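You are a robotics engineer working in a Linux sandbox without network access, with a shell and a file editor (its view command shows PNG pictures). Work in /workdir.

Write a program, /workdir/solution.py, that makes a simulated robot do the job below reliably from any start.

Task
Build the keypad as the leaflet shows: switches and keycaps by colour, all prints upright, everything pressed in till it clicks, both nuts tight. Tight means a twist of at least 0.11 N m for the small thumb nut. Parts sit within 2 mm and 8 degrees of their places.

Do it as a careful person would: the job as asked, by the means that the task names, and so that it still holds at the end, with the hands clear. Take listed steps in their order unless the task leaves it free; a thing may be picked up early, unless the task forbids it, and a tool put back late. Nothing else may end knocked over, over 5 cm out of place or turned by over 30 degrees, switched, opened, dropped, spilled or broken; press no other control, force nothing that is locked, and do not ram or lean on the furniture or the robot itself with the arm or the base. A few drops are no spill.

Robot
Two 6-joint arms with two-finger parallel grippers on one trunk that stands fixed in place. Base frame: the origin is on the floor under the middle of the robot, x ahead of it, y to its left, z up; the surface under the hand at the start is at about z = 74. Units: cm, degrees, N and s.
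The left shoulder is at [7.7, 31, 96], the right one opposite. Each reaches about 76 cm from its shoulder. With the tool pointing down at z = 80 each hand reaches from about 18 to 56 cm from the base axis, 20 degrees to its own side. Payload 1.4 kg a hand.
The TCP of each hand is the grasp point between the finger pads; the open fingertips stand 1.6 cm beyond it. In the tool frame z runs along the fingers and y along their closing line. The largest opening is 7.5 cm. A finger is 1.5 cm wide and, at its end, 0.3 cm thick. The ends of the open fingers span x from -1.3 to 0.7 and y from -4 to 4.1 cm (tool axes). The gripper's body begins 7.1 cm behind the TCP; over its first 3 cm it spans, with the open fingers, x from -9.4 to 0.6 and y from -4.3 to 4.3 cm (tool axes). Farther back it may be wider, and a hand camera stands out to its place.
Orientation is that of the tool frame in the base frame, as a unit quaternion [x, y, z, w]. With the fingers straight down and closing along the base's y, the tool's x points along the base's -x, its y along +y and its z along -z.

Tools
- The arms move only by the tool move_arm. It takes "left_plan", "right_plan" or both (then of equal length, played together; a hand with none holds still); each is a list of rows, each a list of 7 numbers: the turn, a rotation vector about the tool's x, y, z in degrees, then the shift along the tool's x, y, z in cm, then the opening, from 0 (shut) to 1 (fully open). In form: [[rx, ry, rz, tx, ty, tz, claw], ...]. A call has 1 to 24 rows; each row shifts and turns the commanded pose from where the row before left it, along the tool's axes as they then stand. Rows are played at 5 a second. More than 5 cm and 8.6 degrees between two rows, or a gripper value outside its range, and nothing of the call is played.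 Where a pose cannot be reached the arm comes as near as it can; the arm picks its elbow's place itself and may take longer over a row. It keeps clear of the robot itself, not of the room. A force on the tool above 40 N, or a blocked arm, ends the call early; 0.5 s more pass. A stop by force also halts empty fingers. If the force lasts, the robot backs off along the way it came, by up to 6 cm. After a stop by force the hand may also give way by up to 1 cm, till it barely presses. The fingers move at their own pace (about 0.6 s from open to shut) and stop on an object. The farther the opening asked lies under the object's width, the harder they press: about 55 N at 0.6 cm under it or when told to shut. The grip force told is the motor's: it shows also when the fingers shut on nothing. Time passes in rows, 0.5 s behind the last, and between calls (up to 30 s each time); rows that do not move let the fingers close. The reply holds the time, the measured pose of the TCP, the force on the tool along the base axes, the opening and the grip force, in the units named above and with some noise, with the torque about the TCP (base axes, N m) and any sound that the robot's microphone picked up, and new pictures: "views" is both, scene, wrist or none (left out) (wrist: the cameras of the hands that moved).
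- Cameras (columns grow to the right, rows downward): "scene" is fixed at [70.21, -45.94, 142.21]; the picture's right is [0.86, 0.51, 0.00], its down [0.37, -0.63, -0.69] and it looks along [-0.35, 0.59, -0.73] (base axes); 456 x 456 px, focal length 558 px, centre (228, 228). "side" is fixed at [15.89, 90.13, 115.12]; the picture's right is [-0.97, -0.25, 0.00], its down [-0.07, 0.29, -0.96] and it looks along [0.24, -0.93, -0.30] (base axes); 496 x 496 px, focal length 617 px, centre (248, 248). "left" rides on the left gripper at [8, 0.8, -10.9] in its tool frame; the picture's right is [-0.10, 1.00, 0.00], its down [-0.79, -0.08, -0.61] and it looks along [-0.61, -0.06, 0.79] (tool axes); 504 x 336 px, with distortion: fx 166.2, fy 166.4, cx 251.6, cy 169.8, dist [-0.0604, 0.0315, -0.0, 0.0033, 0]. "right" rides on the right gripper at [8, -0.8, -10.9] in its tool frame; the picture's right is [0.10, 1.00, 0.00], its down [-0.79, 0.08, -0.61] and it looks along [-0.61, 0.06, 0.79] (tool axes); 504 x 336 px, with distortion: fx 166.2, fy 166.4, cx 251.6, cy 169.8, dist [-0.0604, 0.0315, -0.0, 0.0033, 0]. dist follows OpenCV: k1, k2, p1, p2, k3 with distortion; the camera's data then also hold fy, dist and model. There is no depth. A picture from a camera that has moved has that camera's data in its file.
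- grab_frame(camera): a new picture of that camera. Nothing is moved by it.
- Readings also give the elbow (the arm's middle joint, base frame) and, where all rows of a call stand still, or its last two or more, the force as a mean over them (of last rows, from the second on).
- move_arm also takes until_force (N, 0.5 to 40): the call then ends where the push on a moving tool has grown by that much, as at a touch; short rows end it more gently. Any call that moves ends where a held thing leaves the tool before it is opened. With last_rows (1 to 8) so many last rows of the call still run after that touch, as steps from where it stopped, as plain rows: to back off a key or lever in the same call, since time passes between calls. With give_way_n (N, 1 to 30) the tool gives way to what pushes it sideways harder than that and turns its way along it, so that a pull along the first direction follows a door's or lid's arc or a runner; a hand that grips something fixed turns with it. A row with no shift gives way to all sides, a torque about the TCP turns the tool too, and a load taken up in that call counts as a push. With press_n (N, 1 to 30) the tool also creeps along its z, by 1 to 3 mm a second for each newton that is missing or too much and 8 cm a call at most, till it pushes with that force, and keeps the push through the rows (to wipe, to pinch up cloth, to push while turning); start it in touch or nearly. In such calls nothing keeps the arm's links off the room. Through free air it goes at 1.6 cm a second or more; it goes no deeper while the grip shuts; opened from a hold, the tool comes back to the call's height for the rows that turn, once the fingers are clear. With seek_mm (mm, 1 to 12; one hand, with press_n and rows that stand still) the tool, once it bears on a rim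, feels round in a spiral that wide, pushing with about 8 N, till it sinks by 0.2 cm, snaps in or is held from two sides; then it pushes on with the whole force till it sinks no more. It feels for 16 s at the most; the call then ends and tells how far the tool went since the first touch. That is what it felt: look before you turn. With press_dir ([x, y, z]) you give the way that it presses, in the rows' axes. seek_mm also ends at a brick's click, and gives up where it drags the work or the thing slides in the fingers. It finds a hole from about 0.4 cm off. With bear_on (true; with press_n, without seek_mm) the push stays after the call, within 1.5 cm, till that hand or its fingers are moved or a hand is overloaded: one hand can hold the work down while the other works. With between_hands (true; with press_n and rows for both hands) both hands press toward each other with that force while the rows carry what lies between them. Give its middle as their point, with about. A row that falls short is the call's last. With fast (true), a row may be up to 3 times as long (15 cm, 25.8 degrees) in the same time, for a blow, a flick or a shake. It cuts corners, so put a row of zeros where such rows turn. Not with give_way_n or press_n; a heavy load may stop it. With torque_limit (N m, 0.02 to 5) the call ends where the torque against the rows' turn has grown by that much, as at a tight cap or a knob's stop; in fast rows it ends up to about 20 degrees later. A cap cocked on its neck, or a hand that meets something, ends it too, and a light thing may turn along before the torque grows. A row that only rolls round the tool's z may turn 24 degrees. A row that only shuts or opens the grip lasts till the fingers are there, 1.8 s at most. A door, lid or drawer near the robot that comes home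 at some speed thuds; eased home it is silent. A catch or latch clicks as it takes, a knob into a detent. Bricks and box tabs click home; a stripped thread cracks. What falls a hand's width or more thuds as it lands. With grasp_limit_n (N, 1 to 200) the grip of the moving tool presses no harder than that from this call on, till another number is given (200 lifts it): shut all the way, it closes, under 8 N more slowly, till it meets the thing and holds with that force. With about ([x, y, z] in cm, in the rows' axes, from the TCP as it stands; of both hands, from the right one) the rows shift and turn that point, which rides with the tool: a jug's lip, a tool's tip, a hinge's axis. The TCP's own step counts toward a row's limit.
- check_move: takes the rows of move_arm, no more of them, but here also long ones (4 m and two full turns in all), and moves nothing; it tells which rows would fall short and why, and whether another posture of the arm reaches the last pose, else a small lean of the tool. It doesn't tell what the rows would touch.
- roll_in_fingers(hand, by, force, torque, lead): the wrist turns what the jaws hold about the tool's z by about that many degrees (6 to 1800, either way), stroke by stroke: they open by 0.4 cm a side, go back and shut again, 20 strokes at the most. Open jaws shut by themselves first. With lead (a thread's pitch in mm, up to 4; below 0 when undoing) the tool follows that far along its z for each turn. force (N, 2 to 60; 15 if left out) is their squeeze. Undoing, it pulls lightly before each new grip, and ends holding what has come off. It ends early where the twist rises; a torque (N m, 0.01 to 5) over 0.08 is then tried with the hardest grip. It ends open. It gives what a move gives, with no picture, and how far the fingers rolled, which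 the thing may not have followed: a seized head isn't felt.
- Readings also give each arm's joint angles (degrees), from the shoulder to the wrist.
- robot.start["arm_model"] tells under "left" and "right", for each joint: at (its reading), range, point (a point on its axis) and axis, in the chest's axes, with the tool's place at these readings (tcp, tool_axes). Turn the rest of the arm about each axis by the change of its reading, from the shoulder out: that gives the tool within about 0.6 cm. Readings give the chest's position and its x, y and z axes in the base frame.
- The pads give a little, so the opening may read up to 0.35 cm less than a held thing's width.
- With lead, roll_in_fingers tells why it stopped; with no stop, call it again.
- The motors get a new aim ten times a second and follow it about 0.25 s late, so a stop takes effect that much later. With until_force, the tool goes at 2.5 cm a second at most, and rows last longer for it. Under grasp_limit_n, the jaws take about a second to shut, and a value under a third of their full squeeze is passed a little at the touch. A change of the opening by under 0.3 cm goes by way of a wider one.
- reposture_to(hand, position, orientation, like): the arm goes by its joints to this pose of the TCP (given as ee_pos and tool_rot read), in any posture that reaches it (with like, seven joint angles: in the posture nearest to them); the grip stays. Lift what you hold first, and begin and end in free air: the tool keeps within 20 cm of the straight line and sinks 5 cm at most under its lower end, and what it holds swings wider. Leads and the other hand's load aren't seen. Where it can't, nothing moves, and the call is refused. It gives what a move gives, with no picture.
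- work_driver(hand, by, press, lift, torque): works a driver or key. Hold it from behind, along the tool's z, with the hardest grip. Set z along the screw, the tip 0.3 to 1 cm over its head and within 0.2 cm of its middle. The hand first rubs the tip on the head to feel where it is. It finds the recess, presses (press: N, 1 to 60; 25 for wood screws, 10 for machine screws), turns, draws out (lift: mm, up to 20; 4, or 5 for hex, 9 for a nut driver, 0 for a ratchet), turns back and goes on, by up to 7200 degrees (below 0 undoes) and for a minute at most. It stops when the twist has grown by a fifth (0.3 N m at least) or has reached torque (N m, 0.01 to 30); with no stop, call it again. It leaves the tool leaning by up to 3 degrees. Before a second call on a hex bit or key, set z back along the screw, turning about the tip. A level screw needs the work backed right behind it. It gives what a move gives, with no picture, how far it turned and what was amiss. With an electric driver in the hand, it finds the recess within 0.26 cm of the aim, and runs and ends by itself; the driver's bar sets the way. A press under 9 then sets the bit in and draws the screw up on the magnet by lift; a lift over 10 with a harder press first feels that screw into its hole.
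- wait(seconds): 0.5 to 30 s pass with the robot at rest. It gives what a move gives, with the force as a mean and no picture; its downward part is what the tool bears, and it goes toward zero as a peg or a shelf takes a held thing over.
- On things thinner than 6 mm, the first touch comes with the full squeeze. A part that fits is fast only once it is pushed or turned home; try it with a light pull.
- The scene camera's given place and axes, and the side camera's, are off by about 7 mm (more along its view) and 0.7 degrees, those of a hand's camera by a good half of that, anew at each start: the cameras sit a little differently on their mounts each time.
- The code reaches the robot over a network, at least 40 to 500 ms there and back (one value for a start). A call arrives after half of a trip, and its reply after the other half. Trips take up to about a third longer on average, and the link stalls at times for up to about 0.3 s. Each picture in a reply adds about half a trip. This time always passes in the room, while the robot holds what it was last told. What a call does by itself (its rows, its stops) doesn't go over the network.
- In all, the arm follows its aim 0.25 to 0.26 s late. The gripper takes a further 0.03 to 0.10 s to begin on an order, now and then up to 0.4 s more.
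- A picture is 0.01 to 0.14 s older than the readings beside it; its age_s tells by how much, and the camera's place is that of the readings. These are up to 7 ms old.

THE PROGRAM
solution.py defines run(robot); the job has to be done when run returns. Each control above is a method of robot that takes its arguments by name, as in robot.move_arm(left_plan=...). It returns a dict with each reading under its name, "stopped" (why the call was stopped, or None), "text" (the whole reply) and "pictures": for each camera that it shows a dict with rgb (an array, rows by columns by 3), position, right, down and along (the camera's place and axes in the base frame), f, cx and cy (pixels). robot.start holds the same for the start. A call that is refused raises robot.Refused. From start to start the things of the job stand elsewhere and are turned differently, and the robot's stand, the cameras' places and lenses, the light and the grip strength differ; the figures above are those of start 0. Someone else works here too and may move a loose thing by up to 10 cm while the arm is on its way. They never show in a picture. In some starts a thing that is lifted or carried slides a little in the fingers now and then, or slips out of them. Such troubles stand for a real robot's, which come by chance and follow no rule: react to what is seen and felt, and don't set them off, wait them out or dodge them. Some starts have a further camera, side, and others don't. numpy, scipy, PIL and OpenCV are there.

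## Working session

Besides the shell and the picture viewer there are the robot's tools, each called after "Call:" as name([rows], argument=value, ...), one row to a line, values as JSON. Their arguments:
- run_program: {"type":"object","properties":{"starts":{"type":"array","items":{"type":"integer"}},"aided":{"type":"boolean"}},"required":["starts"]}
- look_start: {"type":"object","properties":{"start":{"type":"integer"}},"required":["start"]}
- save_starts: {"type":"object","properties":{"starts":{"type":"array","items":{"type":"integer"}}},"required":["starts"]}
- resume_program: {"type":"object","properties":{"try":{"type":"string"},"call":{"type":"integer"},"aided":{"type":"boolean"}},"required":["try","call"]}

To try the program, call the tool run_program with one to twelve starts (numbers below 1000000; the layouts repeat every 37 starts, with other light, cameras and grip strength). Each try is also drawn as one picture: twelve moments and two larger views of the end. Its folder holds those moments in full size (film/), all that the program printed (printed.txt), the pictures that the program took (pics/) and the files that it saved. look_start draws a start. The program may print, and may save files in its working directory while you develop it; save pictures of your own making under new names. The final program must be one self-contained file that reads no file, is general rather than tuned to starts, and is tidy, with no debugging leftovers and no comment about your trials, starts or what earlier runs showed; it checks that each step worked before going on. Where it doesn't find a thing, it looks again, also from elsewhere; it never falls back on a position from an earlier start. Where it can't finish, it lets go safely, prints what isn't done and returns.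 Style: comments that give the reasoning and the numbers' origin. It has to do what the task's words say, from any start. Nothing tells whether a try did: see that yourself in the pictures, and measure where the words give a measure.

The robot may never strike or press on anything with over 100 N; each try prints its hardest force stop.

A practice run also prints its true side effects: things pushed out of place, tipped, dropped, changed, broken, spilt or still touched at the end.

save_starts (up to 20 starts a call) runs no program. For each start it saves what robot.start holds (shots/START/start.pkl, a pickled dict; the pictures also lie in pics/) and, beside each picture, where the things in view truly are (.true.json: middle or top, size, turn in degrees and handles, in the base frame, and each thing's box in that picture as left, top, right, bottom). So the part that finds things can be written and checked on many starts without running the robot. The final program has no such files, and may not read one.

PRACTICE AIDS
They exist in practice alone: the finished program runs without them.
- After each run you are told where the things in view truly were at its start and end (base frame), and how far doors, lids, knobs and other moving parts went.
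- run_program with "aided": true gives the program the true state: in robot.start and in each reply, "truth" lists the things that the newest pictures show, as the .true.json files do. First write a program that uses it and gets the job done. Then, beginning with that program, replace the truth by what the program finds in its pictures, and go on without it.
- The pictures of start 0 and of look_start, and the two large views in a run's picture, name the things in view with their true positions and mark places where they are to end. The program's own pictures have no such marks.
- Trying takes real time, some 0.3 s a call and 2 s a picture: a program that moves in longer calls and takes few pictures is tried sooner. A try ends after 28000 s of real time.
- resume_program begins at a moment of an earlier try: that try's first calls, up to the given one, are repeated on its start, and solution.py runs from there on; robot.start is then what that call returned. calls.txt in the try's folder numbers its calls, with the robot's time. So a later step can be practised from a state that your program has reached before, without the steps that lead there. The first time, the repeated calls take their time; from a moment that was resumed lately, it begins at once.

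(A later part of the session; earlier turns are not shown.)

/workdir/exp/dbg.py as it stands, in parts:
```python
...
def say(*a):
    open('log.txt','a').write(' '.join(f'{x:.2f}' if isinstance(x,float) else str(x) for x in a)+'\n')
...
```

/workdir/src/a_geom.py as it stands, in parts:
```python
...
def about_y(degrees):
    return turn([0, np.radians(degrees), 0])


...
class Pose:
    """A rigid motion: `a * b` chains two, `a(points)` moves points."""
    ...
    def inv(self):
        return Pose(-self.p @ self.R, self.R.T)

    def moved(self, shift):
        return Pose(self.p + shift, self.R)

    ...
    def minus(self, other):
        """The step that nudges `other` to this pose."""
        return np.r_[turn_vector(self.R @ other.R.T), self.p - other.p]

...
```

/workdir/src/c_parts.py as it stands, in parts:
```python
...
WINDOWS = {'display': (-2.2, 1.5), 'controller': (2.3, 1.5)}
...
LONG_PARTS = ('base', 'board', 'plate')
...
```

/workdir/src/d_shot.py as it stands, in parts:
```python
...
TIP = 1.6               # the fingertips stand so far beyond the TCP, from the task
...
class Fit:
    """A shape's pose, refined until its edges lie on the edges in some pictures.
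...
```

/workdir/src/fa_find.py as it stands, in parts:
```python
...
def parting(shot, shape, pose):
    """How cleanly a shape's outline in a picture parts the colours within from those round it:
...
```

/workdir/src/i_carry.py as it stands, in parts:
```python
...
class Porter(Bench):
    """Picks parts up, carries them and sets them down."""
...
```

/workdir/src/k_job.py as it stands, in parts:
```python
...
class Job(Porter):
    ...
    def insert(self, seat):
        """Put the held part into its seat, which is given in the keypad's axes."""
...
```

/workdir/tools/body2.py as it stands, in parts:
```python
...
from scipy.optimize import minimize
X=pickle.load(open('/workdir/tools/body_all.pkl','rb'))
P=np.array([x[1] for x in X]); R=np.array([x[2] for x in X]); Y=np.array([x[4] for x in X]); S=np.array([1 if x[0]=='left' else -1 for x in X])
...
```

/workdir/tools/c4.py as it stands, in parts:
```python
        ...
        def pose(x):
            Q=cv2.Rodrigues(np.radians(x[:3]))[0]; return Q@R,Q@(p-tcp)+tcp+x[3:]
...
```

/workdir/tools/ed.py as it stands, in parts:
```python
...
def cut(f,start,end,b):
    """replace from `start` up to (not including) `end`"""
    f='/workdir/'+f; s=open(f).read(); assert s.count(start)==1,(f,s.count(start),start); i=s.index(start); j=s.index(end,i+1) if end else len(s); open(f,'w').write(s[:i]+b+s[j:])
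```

```bash
cd /workdir; cat src/i_carry.py src/j_feel.py exp/dev.py exp/dbg.py build.sh
```

```text
# ---------------------------------------------------------------- taking and carrying parts

class Hold:
    """A part in a hand. `pose` is the part's, print upright, in tool axes."""

    def __init__(self, grasp, thing, pose):
        self.grasp, self.arm, self.thing, self.pose = grasp, grasp.arm, thing, pose
        self.spec = SPECS[thing.kind]

    @property
    def firm(self):
        return -0.45 < self.arm.opening - self.grasp.width < 0.2    # the pads give by up to 0.35 cm

    @property
    def corners(self):
        return self.pose(self.thing.shape.corners())

    def fit(self, shot):
        """The part's pose in a picture. The pads fix all but its place between them and its turn about
        their closing line; a wide fit is believed only if it explains clearly more. A small part's
        size tells too little of its distance, so its height in the jaws is left to be felt."""
        shot = copy.copy(shot)
        shot.pose = self.arm.mount
        if self.thing.kind not in LONG_PARTS:
            near, wide = [0.02, 0.015, 0.03, 0.3, 0.05, 0.03], [0.04, 0.12, 0.05, 0.4, 0.06, 0.03]
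        else:
            near = [0.02, 0.04, 0.03, 0.3, 0.05, 0.12]
            wide = [0.15, 0.15, 0.1, 0.4, 0.3, 0.4] if self.grasp.rough else [0.04, 0.12, 0.05, 0.4, 0.06, 0.3]
        best, pads = Fit([shot], self.thing.shape, self.pose, near, 4.5), Pose([0, 0, TIP - 0.3])
        first = best  #D
        for swing in (0, -10, 10, -20, 20, -30, 30):
            if not swing or best.share < 0.55:
                fit = Fit([shot], self.thing.shape, pads * Pose(R=about_y(swing)) * pads.inv() * self.pose, wide, 9)
                if fit.count > 1.2 * best.count + 5:
                    best = fit
        d = best.pose.minus(self.pose); say('  in hand', 'WIDE' if best is not first else '', float(first.share), float(best.share), best.count, np.degrees(d[:3]), d[3:])  #D
        return best


class Porter(Bench):
    """Picks parts up, carries them and sets them down."""

    def __init__(self, robot):
        super().__init__(robot)
        self.hold = self.trouble = None

    @contextmanager
    def trying(self):
        """Whatever goes wrong within is cleared up, so that it can be tried again."""
        try:
            yield
        except Trouble as trouble:
            say('  TROUBLE', trouble, clock(self))  #D
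            self.trouble = trouble
            self.free_hand()
            self.find('base', None, self.pad.pose.p)

    def free_hand(self):
        """Get the hand into free air, and put back on the table what it still holds."""
        arm, hold = self.busy, self.hold
        if arm and arm.tool.p[2] < CRUISE - 3:
            if not hold and not arm.claw and arm.opening > 0.3:
                arm.grip(arm.opening + RELEASE)
            arm.shift([0, 0, HOVER], pace=1)
        for _ in range(3):
            if self.hold and arm.opening > 0.3:
                with suppress(Trouble):
                    self.set_down(Planner(self, hold.thing).spot(hold.grasp) or hold.thing.upright)
        if self.hold:
            self.hold = None
            self.lose(hold.thing, arm.tool.p, hold.thing.pose.p)

    def lose(self, thing, *places):
        """List a part as missing, with the places where to look first."""
        self.wanted.append((thing.kind, thing.colour))
        self.clues[:0] = places

    def put_back(self, thing, pose):
        """List a part among those that lie about again."""
        thing.pose, thing.votes, thing.failures = pose, np.roll(thing.votes, -np.argmax(thing.votes)), []
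        self.wanted.append((thing.kind, thing.colour))
        self.world.add(thing)

    def lower(self, arm, goal):
        """Bring the fingers down to a pose. Friction holds the joints back, so the miss is taken out step by
        step. It would take a centimetre of command to turn them round, so from too low they come anew."""
        offset = np.zeros(6)
        for k in range(5):
            start = arm.chain.forward(arm.reach(goal))[0].nudged(offset)
            arm.follow(between(arm.aim, start.raised(1.5), 2) + [start.raised(0.6)])
            for gain in (0.8, 0.7, 0.7, 0.7, 0.7):
                miss = goal.minus(arm.tool)
                if gain < 0.8 and miss[5] > -0.08 - 0.02 * k:
                    break
                arm.shift(miss * [1, 1, 1, 1, 1, gain], pace=1)
            miss = goal.minus(arm.tool)
            say('  lowered', k, np.degrees(miss[:3]), miss[3:])  #D
            if miss[5] < -0.5:
                raise Trouble('a finger stands on something')
            if miss[5] < 0.1 + 0.03 * k and norm(miss[3:5]) < 0.22 + 0.04 * k:
                return
            offset += (arm.aim.minus(start) + 0.5 * miss) * [1, 1, 1, 1, 1, 0] + np.eye(6)[5] * max(0, miss[5])
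        raise Trouble('the fingers do not come to their place')

    def pick(self, thing, grasp):
        arm, planned = grasp.arm, thing.upright
        thing.failures.append(grasp.key)
        self.travel(arm, grasp.at(planned).raised(HOVER), grasp.opening)
        shot, shown = self.look(arm, thing)
        if not (grasp.blind(planned) or self.confirm(thing, shot, shown)):
            raise Trouble(f'the {thing.name} is not where it was')
        if norm(thing.upright.minus(planned)[:3]) > 0.5:
            thing.failures.pop()
            raise Trouble(f'the print of the {thing.name} points another way')
        goal = grasp.at(thing.upright)
        on_table = goal(hand_points(grasp.opening))[:, 2].min() < TABLE + 0.1
        self.lower(arm, goal.raised(0.3 * on_table))
        if on_table:        # the lower finger of tipped jaws leaves the table as they close, so they close in two steps
            arm.press(goal.p[2], 3)
            arm.grip(grasp.width + 0.5)
            arm.press(goal.p[2], 3)
        self.close_on(thing, grasp, thing.upright)
        arm.move(goal.raised(HOVER), pace=1.5)
        if grasp.blind(planned):
            self.travel(arm, goal.moved([9, 0, 5]), load=self.hold.corners)
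        self.check_hold(self.look(arm, load=self.load)[0])
        if thing.kind in LONG_PARTS:
            self.covered.append(thing.pose.p)   # it may have lain on other parts
        thing.failures.pop()

    def close_on(self, thing, grasp, pose):
        """Shut the jaws on a part at a pose. They centre it and line it up with their pads."""
        seen, usual = grasp.arm.tool.inv() * pose, grasp.tool.inv()
        hold = Hold(grasp, thing, Pose([seen.p[0], usual.p[1], seen.p[2]], usual.R))
        hold.arm.grip(0, grasp_limit_n=200)
        say('  grip', hold.arm.opening, 'off', seen.p - usual.p, 'F', hold.arm.force)  #D
        if not hold.firm:
            hold.arm.grip(grasp.opening)
            thing.sure = False
            raise Trouble(f'the jaws did not close on the {thing.name} as they should')
        self.hold = hold
        self.world.drop(thing)
        self.wanted.remove((thing.kind, thing.colour))

    @property
    def load(self):
        """The held part, as something that hides others."""
        return self.hold.thing.shape.hiding().at(self.hold.arm.tool * self.hold.pose) if self.hold else NOTHING

    def check_hold(self, shot):
        """Measure the held part in a picture that has the bare table behind it."""
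        hold = self.hold
        fit = hold.fit(shot) if hold.firm else None
        shown = fit and fit.share > 0.42
        if shown:
            hold.pose = fit.pose
        if not shown or np.degrees(norm(hold.pose.minus(hold.grasp.tool.inv())[:3])) > 12:
            raise Trouble(f'the {hold.thing.name} has slipped')

    def carry(self, pose):
        """Take the held part to a pose."""
        self.travel(self.hold.arm, pose * self.hold.pose.inv(), load=self.hold.corners)
        if not self.hold.firm:
            raise Trouble(f'the {self.hold.thing.name} has slipped')

    def let_go(self, aside=0):
        """Most of the push is taken off first, lest the hand spring away. A little stays, as a catch
        holds little pull. aside: a sideways force that is to last till the jaws open."""
        arm = self.hold.arm
        arm.push(aside - 1.5 * UP)
        note(arm, 'eased')  #D
        arm.grip(self.hold.grasp.width + RELEASE)
        note(arm, 'opened')  #D
        self.hold = None
        arm.rise(HOVER)
        note(arm, 'risen')  #D

    def set_down(self, pose):
        hold, arm = self.hold, self.hold.arm
        goal = pose * hold.pose.inv()
        if not arm.solve(goal.raised(HOVER))[0]:
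            goal = hold.grasp.at(pose)      # the table will turn a part that hangs askew back
        self.travel(arm, goal.raised(HOVER), load=hold.corners)
        arm.move(goal.raised(0.5), pace=1.5)
        arm.press(goal.p[2], 2.5)
        left = arm.tool * hold.pose
        say('  set down', ps(left), clock(self))  #D
        self.let_go()
        self.put_back(hold.thing, standing(*left.p[:2], left.yaw, pose.p[2]))

    def look_at_pad(self, arm):
        shot, shown = self.look(arm, self.pad, self.load)
        say('  pad', ps(self.pad.pose), shot.long.get('base'), 'slip', np.degrees(shot.slip[:3]), shot.slip[3:], clock(self))  #D
        if not shown:
            self.pad.sure = False
            raise Trouble('the keypad is not where it was')
        return shot

    def hover(self, grasp, seat):
        """Bring open jaws over a seat on the keypad, and look. Returns where that seat is."""
        self.travel(grasp.arm, grasp.at(self.pad.pose * seat).raised(HOVER), grasp.opening)
        self.look_at_pad(grasp.arm)
        return self.pad.pose * seat


# ---------------------------------------------------------------- finding a hole by touch

SINK = 0.1              # cm by which the soft arm reads too low under the push of a tap
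SHOULDER = np.eye(6)[1]         # one degree down of the shoulder's joint


class Hole:
    """What is known of where a hole truly is, as odds for its offset from where the pictures put it."""

    REACH = 0.45        # the pictures are never farther off; a drop beyond that is some other edge
    OFFSETS = np.moveaxis(np.mgrid[-REACH:REACH:37j, -REACH:REACH:37j], 0, -1)      # 0.025 cm apart

    def __init__(self, play):
        far = np.linalg.norm(self.OFFSETS, axis=2)
        self.play, self.odds = play, np.exp(-0.5 * (far / 0.08) ** 2) + 0.05 * np.exp(-0.5 * (far / 0.2) ** 2)

    def missed(self, offset):
        self.odds *= 1 - 0.8 * np.exp(-(np.linalg.norm(self.OFFSETS - offset[:2], axis=2) / self.play) ** 4)

    def found(self, offset):
        self.odds = np.exp(-0.5 * (np.linalg.norm(self.OFFSETS - offset[:2], axis=2) / 0.1) ** 2)

    @property
    def best(self):
        """Where to aim, as taps scatter by 0.07 cm."""
        odds = ndimage.gaussian_filter(self.odds, 0.07 / 0.025)
        return np.r_[self.OFFSETS[np.unravel_index(np.argmax(odds), odds.shape)], 0]


class Tapper:
    """Taps a held part on the rim of its hole. Only the shoulder's joint lifts and drops it: the others
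    stay put by their friction, so the taps land within a millimetre of each other."""

    def __init__(self, hold, goal):
        """goal: the tool's pose with the part over the hole, at the rim's height."""
        self.hold, self.arm, self.goal, self.target = hold, hold.arm, goal, None
        self.arm.move(goal.raised(0.7), pace=1)
        self.command = self.arm.reach(goal)
        self.drop = SHOULDER / -self.arm.chain.forward(self.command)[1][5, 1]     # degrees for 1 cm down

    def tap(self, aim):
        """Tap at an offset from the goal. Returns the offset at which the tool has landed."""
        arm, target = self.arm, self.goal.moved(aim)
        # 0.5 cm up and 0.6 cm down, each with the joint's friction on top.
        up, down = -0.5 * self.drop - 0.7 * SHOULDER, 0.6 * self.drop + 0.8 * SHOULDER
        lifted = self.command + up
        if self.target and norm((target.p - self.target.p)[:2]) < 0.3:
            miss = 0.4 * self.target.minus(arm.tool) + target.minus(self.target)
            self.command = self.command + arm.correction(miss * [1, 1, 1, 1, 1, 0])
        else:
            for gain in (0.9, 0.6):     # a long step is measured in the air
                arm.play([self.command + up] * 2)
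                miss = target.minus(arm.tool)
                if norm(miss[3:5]) > 2:
                    raise Trouble(f'something holds the {self.hold.thing.name} back')
                self.command = self.command + gain * arm.correction(miss)
        self.target = target
        if not arm.play([lifted, *np.linspace(self.command + up, self.command + down, 4)]) or not self.hold.firm:
            raise Trouble(f'the {self.hold.thing.name} has slipped')
        return arm.tool.p - self.goal.p

    def follow_ray(self, height):
        """A part that touches too high or too low lies elsewhere on the camera's line of sight."""
        ray = self.goal.R @ (self.hold.pose.p - self.arm.mount.p)
        shift = ray / ray[2] * height
        self.goal, self.hold.pose = self.goal.moved(shift), self.hold.pose.moved(-shift @ self.goal.R)
        self.command = self.command - height * self.drop
LIMIT=5400
class TimeUp(BaseException): pass
def note(arm,tag):
    if heard(arm): say('     ..',tag,heard(arm))
class Counted:
    def __init__(s,r): s.r=r; s.n=0; s.start=r.start; s.Refused=r.Refused; s.truth=r.start.get('truth'); s.time=0
    def __getattr__(s,k):
        f=getattr(s.r,k)
        def g(**kw):
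            if time.time()-T0>LIMIT: raise TimeUp()
            rep=f(**kw); s.n+=1; s.time=rep.get('time_s',s.time)
            if rep.get('truth'): s.truth=rep['truth']
            x=[l for l in rep['text'].split('\n') if not l.startswith(('left_','right_','time','chest','truth','stops so'))and l and l not in('taken','every row is in reach') and 'joints allow' not in l]
            if x: open('texts.txt','a').write(f"{s.n} {s.time} {k} {x}"[:600]+'\n')
            if rep.get('stopped') or k!='check_move' and 'out of reach' in rep['text']: say('  !!',s.n,x)
            return rep
        return g
SHOTS=[]; TAPS=[]; T0=time.time(); START=int(os.getcwd().split('start')[-1]) if 'start' in os.getcwd() else 0
def clock(job): r=job.arms[0].robot; return f'[n {r.n} t {r.time:.0f} real {time.time()-T0:.0f} cpu {time.process_time():.0f} loose {job.loose}]'
def heard(arm): return ' '.join(l for l in arm.reply['text'].split('\n') if 'heard' in l)
def P2(P): return (P.p.copy(),P.R.copy())
def keep(job,shot,fits):
    a=shot.arm; h=getattr(job,'hold',None)
    SHOTS.append(dict(n=a.robot.n,arm=a.name,png=cv2.imencode('.png',shot.rgb.astype(np.uint8))[1],pose=P2(shot.pose),mount=P2(a.mount),read=P2(shot.read),joints=shot.joints,slip=shot.slip,errors=a.errors.copy(),table=a.table_colour,
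        opening=shot.opening,focal=shot.focal,centre=shot.centre,lens=shot.lens,things=[(t.kind,t.colour,*P2(t.pose),t.votes.copy(),[round(f.share,2) for s,u,f in fits if u is t and s is shot]) for t in job.world.things],
        hold=h and (h.thing.kind,h.thing.colour,*P2(h.pose)),placed=list(PLACED),truth=a.robot.truth))
    if len(SHOTS)%10==0: dump(job)
PLACED=[]
def dump(job):
    pickle.dump(dict(shots=SHOTS,taps=TAPS,bound=job.terrain.bound,model={k:job.arms[0].robot.start[k] for k in('arm_model','chest position','chest axes')}),open('dev.pkl','wb'))
def after(job,arm,thing,seat): PLACED.append((thing.kind,thing.colour,*P2(seat)))
def true_rel(job):
    T=job.arms[0].robot.truth or []; B=[t for t in T if t['name']=='keypad base']
    if B:
        B=standing(*B[0]['centre'][:2],B[0]['yaw']); say('  TRUTH',[(t['name'],B.inv()(t['centre'])[:2].round(1).tolist(),round(t['foot_top_z'][0]-74,2),round(wrap(t['yaw']-B.yaw)),t['tilt']) for t in T[1:] if np.all(abs(B.inv()(t['centre'])[:2])<[9,3])],'base',B.p[:2],round(B.yaw))
def wrap_up(job):
    try:
        say('END',clock(job)); job.view(job.pad.pose.p,0,CRUISE,job.pad); true_rel(job)
    except BaseException: pass
    dump(job)
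_install=Job.install
def install(job,kind,colour,seat):
    try: _install(job,kind,colour,seat)
    except Failure as e:
        say('GAVE UP',kind,colour,e); print('GAVE UP',kind,colour)
        if kind in LONG_PARTS: raise
        job.free_hand()
Job.install=install
import pickle,time,os
np.set_printoptions(precision=2, suppress=True, linewidth=170)
def kind_of(name):
    for k,w in(('base','base'),('board','board'),('plate','plate'),('nut','nut'),('knob','knob'),('display','display'),('controller','controller'),('switch','key switch'),('cap','keycap')):
        if w in name: return k
def draw(shot,items,sc=2,crop=None):
    im=cv2.resize(shot.rgb[:,:,::-1].astype(np.uint8),None,fx=sc,fy=sc,interpolation=cv2.INTER_CUBIC)
    for sh,pose,*col in items:
        s=sh.seen_from(pose.inv()(shot.pose.p)); u=shot.project(pose(s[:,:3]))
        for a in u[shot.clear(u)]: cv2.circle(im,tuple(np.round((a+0.5)*sc-0.5).astype(int)),0 if sc<4 else 1,col[0] if col else(255,0,255),-1)
    return im if crop is None else im[crop[1]*sc:crop[3]*sc,crop[0]*sc:crop[2]*sc]
def truth_things(T):
    return [Thing(kind_of(t['name']),standing(*t['centre'][:2],t['yaw'],t['foot_top_z'][0]),t['name'].split()[0] if 'key' in t['name'].split()[1][:3] else None) for t in T if kind_of(t['name'])]
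def say(*a):
    open('log.txt','a').write(' '.join(f'{x:.2f}' if isinstance(x,float) else str(x) for x in a)+'\n')
def ps(P): return f'[{P.p[0]:.2f} {P.p[1]:.2f} {P.p[2]:.2f} yaw {P.yaw:.1f} tilt {P.tilt:.1f}]'
#!/bin/bash
# dev build: ./build.sh [extra files]; final build: ./build.sh final
cd /workdir
if [ "$1" = final ]; then cat $(ls src/*.py | LC_ALL=C sort) | grep -v '#D$' > solution.py
else cat $(ls src/*.py | LC_ALL=C sort) exp/dbg.py exp/dev.py "$@" > solution.py; fi
python -m py_compile solution.py
```

```bash
cd /workdir; cat src/k_job.py
```

```text
# ---------------------------------------------------------------- the job

# The leaflet's steps: what goes where.
STEPS = [('board', 'green', (0, 0)), ('plate', 'white', (0, 0)), *[('nut', 'brass', place) for place in STUDS],
         ('display', 'navy', WINDOWS['display']), ('controller', 'purple', WINDOWS['controller']),
         *[(kind, colour, place) for kind in ('switch', 'cap') for colour, place in zip(KEY_COLOURS, KEYS)],
         *[('knob', 'black', place) for place in SHAFTS]]

# A part with a catch, once it is on the keypad: its seat, and the grasp that put it there.
Seated = namedtuple('Seated', 'thing seat grasp')


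class Stud:
    """A stud, and how far its nut has been turned down."""

    def __init__(self, place):
        self.seat = Pose([*place, 2.65])        # of the nut halfway down; the fingers keep this height throughout
        self.turned, self.tight = 0, False      # degrees
        # In motion the joints' friction no longer bears the arm, and it sags; this offset makes up for it.
        self.offset, self.hurry = 0.45 * UP, True


class Job(Porter):

    def __init__(self, robot):
        super().__init__(robot)
        self.todo, self.seated, self.studs = list(STEPS), [], []
        self.given_up = 0                       # loose catches that would not take again
        self.old_pops = self.reworks = 0        # pops that tell of no strain any more; how often the nuts were undone

    @property
    def loose(self):
        """How many of the parts on the keypad are not held by their catch."""
        return len(self.seated) - self.ear.snaps + self.ear.pops

    def build(self):
        self.survey()
        self.find('base', None, self.pad.pose.p)
        while self.todo:
            kind, colour, place = self.todo[0]
            if kind in ('cap', 'knob'):
                self.secure()       # the caps leave little room for turning a nut
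            self.install(kind, colour, Pose([*place, SPECS[kind].seat]))
            self.mend(place)
            self.todo.pop(0)
        self.given_up = 0
        self.mend()
        self.secure()
        if self.loose > 0:
            raise Failure(f'{self.loose} of the catches would not hold')

    def install(self, kind, colour, seat):
        """Bring one part to its seat on the keypad and make it fast, trying anew after whatever goes wrong."""
        for _ in range(12):
            with self.trying():
                self.mend(seat.p[:2])
                thing = self.find(kind, colour, self.pad.pose(seat.p))
                say('PART', thing.name, ps(thing.pose), 'votes', thing.votes, clock(self))  #D
                grasp, pose, final = Planner(self, thing).plan(self.pad.pose * seat)
                part = Seated(thing, self.pad.pose.inv() * pose, grasp)
                self.pick(thing, grasp)
                if not final:
                    self.set_down(pose)
                    continue
                before = copy.copy(self.ear)
                self.insert(part.seat)
                d = (grasp.arm.tool * self.hold.pose).minus(self.pad.pose * part.seat); say('  IN', thing.name, grasp.arm.name, 'residual', d[3:] @ grasp.arm.tool.R, d[3:] @ self.pad.pose.R, clock(self))  #D
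                if kind in LONG_PARTS:
                    self.lay(part)
                elif kind == 'nut':
                    self.screw(part)
                else:
                    self.latch(part, before)
                after(self, grasp.arm, thing, part.seat)  #D
                return
        raise Failure(f'the {colour} {kind} would not go in ({self.trouble})')

    # -------- into the seat

    def insert(self, seat):
        """Put the held part into its seat, which is given in the keypad's axes."""
        hold, arm, spec = self.hold, self.hold.arm, self.hold.spec
        long, hole = hold.thing.kind in LONG_PARTS, Hole(spec.play)
        rim = seat.raised(spec.rim - spec.seat)
        aside, rounds = long, 0
        while rounds < 3:
            if aside:
                self.carry(self.beside(rim, long))
                self.check_hold(self.look_at_pad(arm))
            self.carry(self.pad.pose * rim.raised(1.2))
            if not long:
                shot = self.look_at_pad(arm)
                if not aside and norm(hold.fit(shot).pose.p - hold.pose.p) > 0.15:
                    aside = True
                    continue
            if self.feel(rim, hole):
                return
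            arm.rise(2)
            aside, rounds = True, rounds + 1
        raise Trouble(f'the {hold.thing.name} finds no hole')

    def beside(self, pose, whole):
        """A pose for the held part beside the keypad, where it hides none of it and has the bare table
        behind it. With `whole`, the camera is to have both ends of the keypad in its picture."""
        arm, tool = self.hold.arm, pose * self.hold.pose.inv()
        across = 7.5 * np.sign(self.pad.pose.inv()(arm.shoulder)[1]) - pose.p[1]
        tools = [arm.leant(self.pad.pose * tool.moved([along * np.sign(tool.R[0, 0]), across, 2.5])) for along in (0, 2, 4, 6)]
        ends = self.pad.pose(np.array([(-8.9, 0, 2), (8.9, 0, 2)]))
        best = tools[0]
        for further in tools[1:] if whole else ():
            seen = (best * arm.mount).inv()(ends)
            if min(seen[:, 1] / seen[:, 2]) > -0.9 or not (arm.solve(further)[0] and self.allows(arm, further)):
                break
            best = further
        return best * self.hold.pose

    def feel(self, rim, hole):
        """Tap the held part about till it goes in. rim: its pose on the hole's rim, in the keypad's axes."""
        hold, kind, before = self.hold, self.hold.thing.kind, copy.copy(self.ear)
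        long, cap = kind in LONG_PARTS, kind == 'cap'
        step = 0.115 if cap else 0.15       # the least drop that counts; a cap sinks by 0.19 cm only
        # The fit of a held part is off along the line of sight by this much, as measured against the holes.
        tapper = Tapper(hold, self.pad.pose * rim * hold.pose.inv() * Pose([0.1 if long else 0.04, 0, 0]))
        # A first tap is meant to miss, and tells the rim's height. If it lands low it may have hit all the
        # same, and a second one follows. A cap goes to the side where it has no neighbour yet.
        misses = list(np.array([(0.35, -0.3, 0), (0.35, 0.3, 0)] if cap else [(0, -0.35, 0), (0.35, 0, 0)]) @ self.pad.pose.R.T)
        level, landings, jams = -0.45, [], 0
        for _ in range(14):
            landed = tapper.tap(misses[0] if misses else hole.best)
            say('   ref' if misses else '   tap', 'aim', (tapper.target.p - tapper.goal.p)[:2], 'at', landed, 'F', float(hold.arm.force[2]), heard(hold.arm))  #D
            TAPS.append((hold.thing.name, hold.arm.name, tapper.goal.p, tapper.goal.R, hold.arm.tool.minus(tapper.goal), self.pad.pose.R, bool(misses) and not landings, hold.pose.p, hold.arm.mount.p))  #D
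            sunk = 0
            if landed[2] < level - step and norm(landed[:2]) < Hole.REACH and self.ear.snaps == before.snaps:
                # A cap is not pressed while it is held: the jaws would lever the switch out from under it.
                sunk = 1 if cap else self.press_in(tapper.goal.p[2] + level)
            # What jams halfway twice is in its hole, and will go on once the jaws let go of it.
            jams += sunk > 0.35 and kind in ('switch', *WINDOWS)
            if cap and self.ear.pops > before.pops and self.ear.snaps == before.snaps:
                raise Trouble('a catch has let go under the taps')
            if self.ear.snaps > before.snaps or sunk > 0.6 or jams > 1:
                TAPS.append('in')  #D
                return True
            if not misses:
                hole.missed(landed)
                continue
            landings.append(landed)
            misses = misses[1:] if landed[2] < -SINK - step else []
            if not misses:
                low, level = min(landings, key=lambda p: p[2]), max(p[2] for p in landings)
                if low[2] < level - step and norm(low[:2]) < Hole.REACH:
                    hole.found(low)
                elif long:
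                    level = min(level, 0.3)
                else:
                    height = np.clip(level + SINK, -0.4, 0.4)
                    tapper.follow_ray(height)
                    level -= height
        return False

    def press_in(self, rim):
        """Press lightly, and tell what part of the way from the rim's height to the seat the tool gets down."""
        arm, depth = self.hold.arm, self.hold.spec.rim - self.hold.spec.seat
        arm.press(max(rim - depth, arm.tool.p[2] - 1), 6)
        say('   press sunk', float(rim - arm.tool.p[2]), 'of', depth, 'F', arm.force, heard(arm))  #D
        return (rim - arm.tool.p[2]) / depth

    # -------- board and plate

    def lay(self, part):
        """Let go of the board or the plate on the studs. These have play in their holes, but the catches
        hold only if the two lie true to each other. So both are drawn the same way against the studs,
        and then their long edges are squeezed flush."""
        thing, arm, along = part.thing, part.grasp.arm, self.pad.pose.R[:, 0]
        along = along * (START % 2)  #D
        arm.push(3 * along - 1.5 * UP)      # the base stays put under 7 N
        say('  drag', arm.force @ self.pad.pose.R)  #D
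        self.let_go(1.5 * along)
        if thing.kind == 'plate':
            with suppress(Trouble):
                self.lower(arm, part.grasp.at(self.pad.pose * part.seat).raised(-0.45))     # down to the board's edge
                arm.grip(0, grasp_limit_n=15)
                say('  squeeze', arm.opening, arm.force @ self.pad.pose.R, self.pad.pose.inv()(arm.tool.p))  #D
                arm.grip(part.grasp.width + RELEASE)
            arm.rise(HOVER)
        self.check_level(part)
        self.pad.colour = thing.colour
        self.pad.shape = thing.shape.at(part.seat) + (self.pad.shape if thing.kind == 'board' else self.pad.shape.hiding())

    def check_level(self, part):
        """Board and plate make no click, so a picture has to show that they are down on both studs.
        On a stud's tip they would be 1.3 cm higher there."""
        thing, pose = part.thing, self.pad.pose * part.seat
        shot = self.look(part.grasp.arm, load=thing.shape.hiding().at(pose))[0]
        fits = [Fit([shot], thing.shape, pose * Pose([0, 0, 0.65 * abs(ends)], about_y(5 * ends)), [0.05, 0.1, 0.05, 0.4, 0.4, 0.5], 6)
                for ends in (0, -1, 1)]
        fit = max(fits, key=lambda fit: fit.count * (1.2 if fit is fits[0] else 1))
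        studs = np.c_[STUDS, [0, 0]]
        off = fit.pose(studs) - pose(studs)
        say('  level', [f.count for f in fits], float(fit.share), off.ravel())  #D
        if fit.share < 0.3 or np.linalg.norm(off, axis=1).max() > 0.7:
            self.put_back(thing, fit.pose)
            raise Trouble(f'the {thing.name} does not lie flat on its studs')

    # -------- catches

    def latch(self, part, before):
        """Let go of a part with a catch, and see that it clicks. Out of the jaws it finds its own middle.
        If it does not click under a finger either, it sits wrong, and is taken out again. So is a cap
        whose switch may have come loose, as that could not be pressed home under a fast cap."""
        felt = self.pad.pose.inv()((part.grasp.arm.tool * self.hold.pose).p) - part.seat.p
        self.let_go()
        for offset in (felt, None, None):
            if self.ear.snaps == before.snaps and (part.thing.kind != 'cap' or self.ear.pops == before.pops):
                with self.trying():
                    self.poke(part, (8, 14), offset)
        if self.ear.snaps == before.snaps:
            say('  TAKE OUT', part.thing.name)  #D
            part.thing.votes[:] = 0
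            try:
                pose = self.hover(part.grasp, part.seat)
            finally:
                self.put_back(part.thing, self.pad.pose * part.seat)
            self.lower(part.grasp.arm, part.grasp.at(pose).raised(0.15))
            self.close_on(part.thing, part.grasp, pose.raised(0.15))
            part.grasp.arm.rise(1.5)
            raise Trouble(f'the {part.thing.name} does not click')
        self.seated.append(part)
        self.pad.shape += part.thing.shape.hiding().at(part.seat)

    def poke(self, part, forces, felt=None):
        """Press on a part with the shut fingertips, with one force after another till it clicks.
        felt: where the hand has just felt the part, from its seat; else it looks anew."""
        if felt is None:
            planner, pose = Planner(self, part.thing), self.pad.pose * part.seat
            grasp = next((grasp for _, grasp in planner.options(pose, True) if planner.allowed(grasp, pose)), part.grasp)
            pose = self.hover(grasp, part.seat)
        else:
            grasp, pose = part.grasp, self.pad.pose * part.seat.moved(felt * [1, 1, 0])
        arm, snaps, R = grasp.arm, self.ear.snaps, grasp.at(pose).R
        top = pose([0, 0, part.thing.shape.corners()[:, 2].max()])
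        goal = Pose(top - R @ [0.15 - np.clip(1.5 * R[2, 0], -0.35, 0.35), 0, TIP], R)      # by the tip's lower end
        # The shoulder alone makes the touch, with 3 N. In free air the wrist's lead would swing the finger off.
        swing = arm.chain.forward(arm.reach(goal))[1] @ SHOULDER
        arm.grip(0)
        self.lower(arm, goal.nudged(0.5 * swing / swing[5]))
        arm.glide(arm.command + (0.9 - 0.5 / swing[5]) * SHOULDER, 2, 1)
        say('   touch', part.thing.name, arm.name, grasp.lean, goal.minus(arm.tool)[3:] @ self.pad.pose.R, 'F', arm.force, heard(arm))  #D
        for force in forces:
            if self.ear.snaps == snaps:
                arm.press(goal.p[2], force)
                say('   poke', force, part.thing.name, goal.minus(arm.tool)[3:] @ self.pad.pose.R, 'F', arm.force, heard(arm), clock(self))  #D
        arm.push(-1.5 * UP)
        note(arm, 'eased')  #D
        arm.rise(HOVER)
        note(arm, 'risen')  #D

    def mend(self, place=(0, 0)):
        """After a pop, press on the parts till all catches hold again: first those near the place of
        the work, last the older caps, which seldom come off. Catches that pop again and again are
        strained by the plate, so then the nuts are undone a little, and the plate can follow them."""
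        self.given_up = min(self.given_up, max(self.loose, 0))
        capped = [part.thing.colour for part in self.seated if part.thing.kind == 'cap']
        suspects = sorted((part for part in self.seated if part.thing.kind != 'switch' or part.thing.colour not in capped),
                          key=lambda part: norm(part.seat.p[:2] - place) + 10 * (part.thing.kind == 'cap' and part is not self.seated[-1]))
        for forces, part in product([(8,), (8, 14), (8, 14)], suspects):
            if self.loose <= self.given_up:
                return
            if self.ear.pops > self.old_pops + 1 and self.reworks < 3 and all(stud.tight for stud in self.studs):
                self.reworks += 1
                for stud in self.studs:
                    with self.trying():
                        self.slacken(stud)
                return self.mend(place)
            with self.trying():
                self.poke(part, forces)
        if self.loose > self.given_up: say('WRITE OFF', clock(self))  #D
        self.given_up = max(self.given_up, self.loose)

    # -------- nuts

    def screw(self, part):
        """Let go of a nut on its stud's tip, and screw it down."""
        self.let_go()
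        stud = Stud(part.seat.p[:2])
        if not self.tighten(stud):
            self.lose(part.thing, self.pad.pose(part.seat.p))
            raise Trouble('the nut has fallen off its stud')
        self.studs.append(stud)
        self.pad.shape += part.thing.shape.hiding().at(stud.seat.raised(-0.25))

    def secure(self):
        """Tighten the nuts if they were undone."""
        self.old_pops = self.ear.pops
        if not all(stud.tight for stud in self.studs):
            if not all(map(self.tighten, self.studs)):
                raise Failure('a nut is gone from its stud')
            self.mend()
            self.secure()

    def tighten(self, stud):
        """Turn a nut till it is tight. Tells whether there is one: the jaws have three tries to find it."""
        empty = 0
        for _ in range(20):
            if stud.tight or empty > 2:
                return stud.tight
            with self.trying():
                empty = 0 if self.run_down(stud) else empty + 1
        raise Failure('a nut does not get tight')

    def stroke(self, stud):
        """The longest row of grasps, clockwise, through which one hand can turn a nut."""
        nut = self.pad.pose * stud.seat
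        planner, rows = Planner(self, Thing('nut', nut, 'brass')), []
        planner.neighbours[nut] = joined(part.thing.shape.hiding().at(self.pad.pose * part.seat) for part in self.seated)
        for arm, lean in product(self.arms, (0, 8, 16, 24, 32)):
            ahead = round(arm.bearing(nut.p) - nut.yaw)
            grasps = [Grasp(arm, planner.spec.handle, ahead + heading, lean) for heading in range(120, -121, -8)]
            for fine, row in groupby(grasps, lambda grasp: planner.strain(grasp, nut, room=0.5) < 3.5):
                rows += [list(row)] if fine else []
        for row in sorted(rows, key=lambda row: -len(row) / (1 + row[0].lean / 25)):
            for part in (row, row[len(row) // 3:], row[:-len(row) // 3]):
                if len(part) > 4:
                    tools = [grasp.at(nut) for grasp in (part[0], part[len(part) // 2], part[-1])]
                    if self.allows(part[0].arm, tools[0].raised(HOVER), *tools):
                        return part
        raise Trouble('no hand can turn the nut')

    def run_down(self, stud):
        """Turn a nut stroke by stroke, till it stops or the hand has to look again. Tells whether the jaws found it."""
        grasps = self.stroke(stud)
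        arm, opening = grasps[0].arm, grasps[0].opening
        say('SCREW', arm.name, grasps[0].lean, len(grasps) * 8, clock(self))  #D
        nut = self.hover(grasps[0], stud.seat)
        path = [arm.reach(grasp.at(nut)) for grasp in grasps]
        self.lower(arm, grasps[0].at(nut))
        while True:
            if stud.turned > 6000:
                raise Failure('a nut turns without end')
            # The thread has 6 turns. For the first 5 a light grip, which slips at 0.12 N m, allows speed.
            gently = stud.turned > 1800
            arm.grip(0, grasp_limit_n=200 if gently else 20)
            found = abs(arm.opening - 1.5) < 0.3
            push = (1.5 if 500 < stud.turned < 2600 else 3) * -UP       # more while the thread is to take
            poses = [arm.chain.forward(joints + arm.lead(joints, push))[0].moved(stud.offset) for joints in path]
            if gently:
                poses = [half for a, b in zip(poses, poses[1:]) for half in (a.nudged(b.minus(a) / 2), b)]
            if not found or not arm.follow(poses, **{'torque_limit': 0.2} if gently else {'fast': True}):
                stud.tight = found and 'torque' in str(arm.reply['stopped']) and self.twist(arm, nut, opening)
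                break
            stud.turned += 8 * (len(grasps) - 1)
            miss = grasps[-1].at(nut).minus(arm.tool); say('   turned', stud.turned, 'w', arm.opening, miss[3:], float(np.degrees(miss[2])), 'T', arm.reply[arm.name + '_torque'], heard(arm), clock(self))  #D
            if not self.wind_back(stud, arm, path, opening):
                break
        say('  stopped', stud.turned, found, stud.tight, arm.opening, clock(self))  #D
        arm.grip(opening)
        arm.rise(HOVER)
        return found

    def wind_back(self, stud, arm, path, opening):
        """Take the open jaws back to the start of a stroke. Tells whether they have got there."""
        free = [arm.chain.forward(joints)[0] for joints in path]
        start = arm.corrected(free[0], path[0])[0].nudged(arm.slip)
        arm.claw = opening / FULL_OPENING
        arm.follow([free[-1].moved(stud.offset)] * 2)
        arm.follow([pose.moved(stud.offset) for pose in free[::-2 if stud.hurry else -1] + free[:1]], fast=True)
        miss = start.p - arm.tool.p
        say('   back', miss, 'offset', stud.offset)  #D
        stud.offset = np.clip(stud.offset + 0.6 * miss, -0.9, 0.9)
        if norm(miss[:2]) > 0.35 or abs(miss[2]) > 0.25:
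            arm.follow([free[0].moved(stud.offset + 0.4 * miss)])
            say('    then', start.p - arm.tool.p)  #D
        if norm((start.p - arm.tool.p)[:2]) < 0.45:
            return True
        stud.offset[:2], stud.hurry = 0, False      # a finger that lags can hook on the shaft next to the nut
        return False

    def twist(self, arm, nut, opening):
        """Take a new grip and twist slowly: a tight nut stops the wrist again at once. The task asks for
        0.11 N m; the stop is at 0.2, which the thread bears well."""
        start, axis = arm.aim, Pose(arm.aim(arm.tool.inv()(nut.p)))
        back = 16 if wrap(np.degrees(np.arctan2(-start.R[0, 1], start.R[1, 1])) - arm.bearing(start.p)) < 0 else 0
        turns = [axis * Pose(R=about_z(angle)) * axis.inv() * start for angle in range(back, back - 21, -2)]
        arm.grip(opening)
        arm.follow(turns[:1])
        arm.grip(0, grasp_limit_n=200)
        arm.follow(turns, torque_limit=0.2)
        say('  twist', arm.reply['stopped'], 'T', arm.reply[arm.name + '_torque'], 'at', float(np.degrees(arm.read.minus(start)[2])), heard(arm))  #D
        return 'torque' in str(arm.reply['stopped'])

    def slacken(self, stud):
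        """Turn a nut back by up to a quarter turn, which frees the plate under it."""
        grasps = self.stroke(stud)
        arm, grasps = grasps[0].arm, grasps[max(0, len(grasps) // 2 - 6):][:12][::-1]
        say('SLACKEN', arm.name, len(grasps) * 8, clock(self))  #D
        nut = self.hover(grasps[0], stud.seat)
        path = [arm.reach(grasp.at(nut)) for grasp in grasps]
        self.lower(arm, grasps[0].at(nut))
        arm.grip(0, grasp_limit_n=200)
        stud.tight, stud.turned = False, 2000
        arm.play([joints + arm.lead(joints, -5 * UP) for joints in path])
        arm.push(-1.5 * UP)
        arm.grip(grasps[0].opening)
        arm.rise(HOVER)


def run(robot):
    robot = Counted(robot)  #D
    job = Job(robot)
    try:
        job.build()
        print('The keypad is built.')
    except (Trouble, Failure) as failure:
        job.free_hand()
        print(f'Not finished: {failure}.', *[f'Still to put in: the {colour} {kind}.' for kind, colour, _ in job.todo],
              *['A nut is not tight.' for stud in job.studs if not stud.tight], sep='\n')
    except TimeUp:  #D
        say('TIME UP'); print('TIME UP'); dump(job); return  #D
    except Exception as error:  #D
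        import traceback; say('CRASH', traceback.format_exc()); print('CRASH', repr(error)[:100])  #D
    wrap_up(job)  #D
    if job.busy:
        with suppress(Trouble):
            job.park(job.busy)
```

```bash
cd /workdir; cat tools/ed.py tools/replay.py tools/crop.py | head -90; cat > /tmp/e1.py <<'EOF'
import sys; sys.path.insert(0,'/workdir/tools')
from ed import *
import os; os.chdir('/workdir')
# 1. in-hand fit
cut('src/i_carry.py','    def fit(self, shot):','class Porter(Bench):','''    def fit(self, shot, slides=(0,)):
        """The part's pose in a picture. The pads fix all but its place between them and its turn about
        their closing line. Its size tells too little of its distance, so its height in the jaws is left
        to be felt. slides: shifts along the pads to start from (cm). As shadows and prints make edges
        too, the fit that best parts the colours within from those without is taken."""
        shot, shape = copy.copy(shot), self.thing.shape
        shot.pose = self.arm.mount
        if self.thing.kind in (*LONG_PARTS, *WINDOWS):
            return self.fit_oblong(shot)
        fits = [Fit([shot], shape, self.pose.moved([x, 0, 0]), [0.02, 0.015, 0.03, 0.15, 0.05, 0.03], 3) for x in slides]
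        best = max(fits, key=lambda fit: 0.5 * fit.share + parting(shot, shape, fit.pose)
                   - 0.25 * abs(fit.pose.p[0] - self.pose.p[0]))
        d = best.pose.minus(self.pose); say('  in hand', len(slides), float(best.share), parting(shot, shape, best.pose), np.degrees(d[:3]), d[3:])  #D
        return best

    def fit_oblong(self, shot):
        """An oblong part can swing in the jaws. A wide fit is believed only if it explains clearly more."""
        if self.thing.kind in WINDOWS:
            near, wide = [0.02, 0.015, 0.03, 0.3, 0.05, 0.03], [0.04, 0.12, 0.05, 0.4, 0.06, 0.03]
        else:
            near = [0.02, 0.04, 0.03, 0.3, 0.05, 0.12]
            wide = [0.15, 0.15, 0.1, 0.4, 0.3, 0.4] if self.grasp.rough else [0.04, 0.12, 0.05, 0.4, 0.06, 0.3]
        best, pads = Fit([shot], self.thing.shape, self.pose, near, 4.5), Pose([0, 0, TIP - 0.3])
        first = best  #D
        for swing in (0, -10, 10, -20, 20, -30, 30):
            if not swing or best.share < 0.55:
                fit = Fit([shot], self.thing.shape, pads * Pose(R=about_y(swing)) * pads.inv() * self.pose, wide, 9)
                if fit.count > 1.2 * best.count + 5:
                    best = fit
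        d = best.pose.minus(self.pose); say('  in hand', 'WIDE' if best is not first else '', float(first.share), float(best.share), best.count, np.degrees(d[:3]), d[3:])  #D
        return best


''')
EOF
cat tools/held2.py | head -40
```

```text
def sub(f,a,b):
    f='/workdir/'+f; s=open(f).read(); assert s.count(a)==1,(f,s.count(a),a[:80]); open(f,'w').write(s.replace(a,b))
def cut(f,start,end,b):
    """replace from `start` up to (not including) `end`"""
    f='/workdir/'+f; s=open(f).read(); assert s.count(start)==1,(f,s.count(start),start); i=s.index(start); j=s.index(end,i+1) if end else len(s); open(f,'w').write(s[:i]+b+s[j:])
from lib import *
import types
def load(run):
    D=pickle.load(open(f'/workdir/runs/{run}/dev.pkl','rb')); s=int(run.split('start')[1])
    st=pickle.load(open(f'/workdir/shots/{s%37}/start.pkl','rb')); st.update(D['model'])
    return D,{n:Arm(FakeRobot(st),n,Ear()) for n in('left','right')}
def restore(S,arms):
    a=arms[S['arm']]; a.errors=S['errors'].copy(); a.table_colour=S['table']; a.read=Pose(*S['read']); a.joints=S['joints']; a.opening=S['opening']; a.slip=S['slip']; a.aim=a.read
    pic=dict(rgb=cv2.imdecode(S['png'],1),f=S['focal'][0],fy=S['focal'][1],cx=S['centre'][0],cy=S['centre'][1],dist=S['lens'])
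    sh=Shot(pic,a); sh.slip=S['slip']; sh.locate(); return a,sh
def things_of(S):
    out=[]
    for k,c,p,R,v,_ in S['things']:
        t=Thing(k,Pose(p,R),c); t.votes=v; out.append(t)
    return out
def bench_of(D,arms,S=None):
    S=S or D['shots'][-1]
    for s in D['shots']:
        if s['n']<=S['n']: arms[s['arm']].errors=s['errors'].copy()
    te=Terrain(); te.bound=D['bound']; te.edge=15
    inward=te.STEP*ndimage.distance_transform_edt(te.bound>TABLE+1.5); te.likely=np.minimum(te.bound,TABLE+2+1.6*inward)
    T=things_of(S); pad=[t for t in T if t.kind=='base'][0]
    return types.SimpleNamespace(arms=list(arms.values()),terrain=te,pad=pad,world=types.SimpleNamespace(things=T),allows=lambda *a:True)
"""crop.py run x y z n0 n1 : crops of a place from the shots between n0 and n1"""
from replay import *
def crops(run,P,n0,n1,k=5,r=28):
    D,arms=load(run); ims=[]; P=np.array(P,float)
    for S in D['shots']:
        if n0<=S['n']<=n1:
            a,sh=restore(S,arms); u,v=sh.project(P[None])[0]; dist=norm(sh.pose.p-P)
            if r<u<504-r and r<v<336-r and sh.clear(np.array([u,v]),3) and dist<34 and sh.pose.inv()(P)[2]>3:
                u,v=int(u),int(v); im=np.ascontiguousarray(draw(sh,[],168//r,(u-r,v-r,u+r,v+r))); cv2.putText(im,f"{run[9:]} {S['n']} d{dist:.0f}",(3,14),0,0.5,(0,0,255),1); ims.append((S['n'],dist,im))
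    ims=ims[:2]+sorted(ims[2:],key=lambda i:i[1])[:k-2]; ims=[i[2] for i in ims]
    return np.hstack(ims+[ims[0]*0]*(k-len(ims)))
if __name__=='__main__':
    cv2.imwrite('/tmp/show.png',np.vstack([crops(*a) for a in eval(sys.argv[1])]))
from replay import *
import glob
ims=[]; R=[]
for d in sorted(glob.glob('/workdir/runs/%s_start*'%sys.argv[1])):
    run=d.split('/')[-1]; D,arms=load(run); prev=None
    for S in D['shots']:
        firstshot=not prev or not prev['hold']; prev=S
        if S['hold'] and S['hold'][0] in('nut','cap','switch','knob'):
            a,sh=restore(S,arms); t=Thing(S['hold'][0],Pose(),S['hold'][1]); P=Pose(*S['hold'][2:])
            s2=copy.copy(sh); s2.pose=a.mount
            old=Fit([s2],t.shape,P,[0.02, 0.015, 0.03, 0.3, 0.05, 0.03],4.5)
            fits=[Fit([s2],t.shape,P.moved([dx,0,0]),[0.02,0.015,0.03,0.15,0.05,0.03],3) for dx in (0,-.25,.25,-.5,.5,-.75,.75)]
            pa=[parting(s2,t.shape,f.pose)[0] for f in fits]
            sc=[0.5*f.share+p-0.25*abs(f.pose.p[0]-P.p[0]) for f,p in zip(fits,pa)]; k=np.argmax(sc); best=fits[k]
            dn,do=best.pose.p[0]-P.p[0],old.pose.p[0]-P.p[0]; R.append((firstshot,dn,do,best.share,pa[k],t.colour=='white'))
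            if abs(dn-do)>float(sys.argv[2]) or not firstshot and abs(dn)>0.15 or pa[k]<0.5 and firstshot:
                u,v=s2.project(P.p[None])[0].astype(int); crop=(u-22,v-24,u+22,v+32)
                row=[np.ascontiguousarray(draw(s2,it,4,crop)) for it in ([(t.shape,old.pose,(0,255,255))],[(t.shape,best.pose,(0,255,255))])]
                cv2.putText(row[0],f"{run[9:]} {S['n']} {'1st' if firstshot else ''} {do:.2f}",(3,14),0,0.5,(0,0,255),1);  cv2.putText(row[1],f"{dn:.2f} s{best.share:.2f} p{pa[k]:.2f}",(3,14),0,0.5,(0,0,255),1)
                ims.append(np.hstack(row))
R=np.array(R)
for f in(1,0):
  for w in (0,1):
    Q=R[(R[:,0]==f)&(R[:,5]==w)]; print('first' if f else 'later','white' if w else '',len(Q),'sd new/old',Q[:,1:3].std(0),'share',np.percentile(Q[:,3],[0,2,10,50]),'parting',np.percentile(Q[:,4],[0,2,10,50]))
k=5; print(len(ims)); ims=ims[:30]; ims+=[ims[0]*0]*(-len(ims)%k)
cv2.imwrite('/tmp/show.png',np.vstack([np.hstack(ims[i:i+k]) for i in range(0,len(ims),k)]))
```

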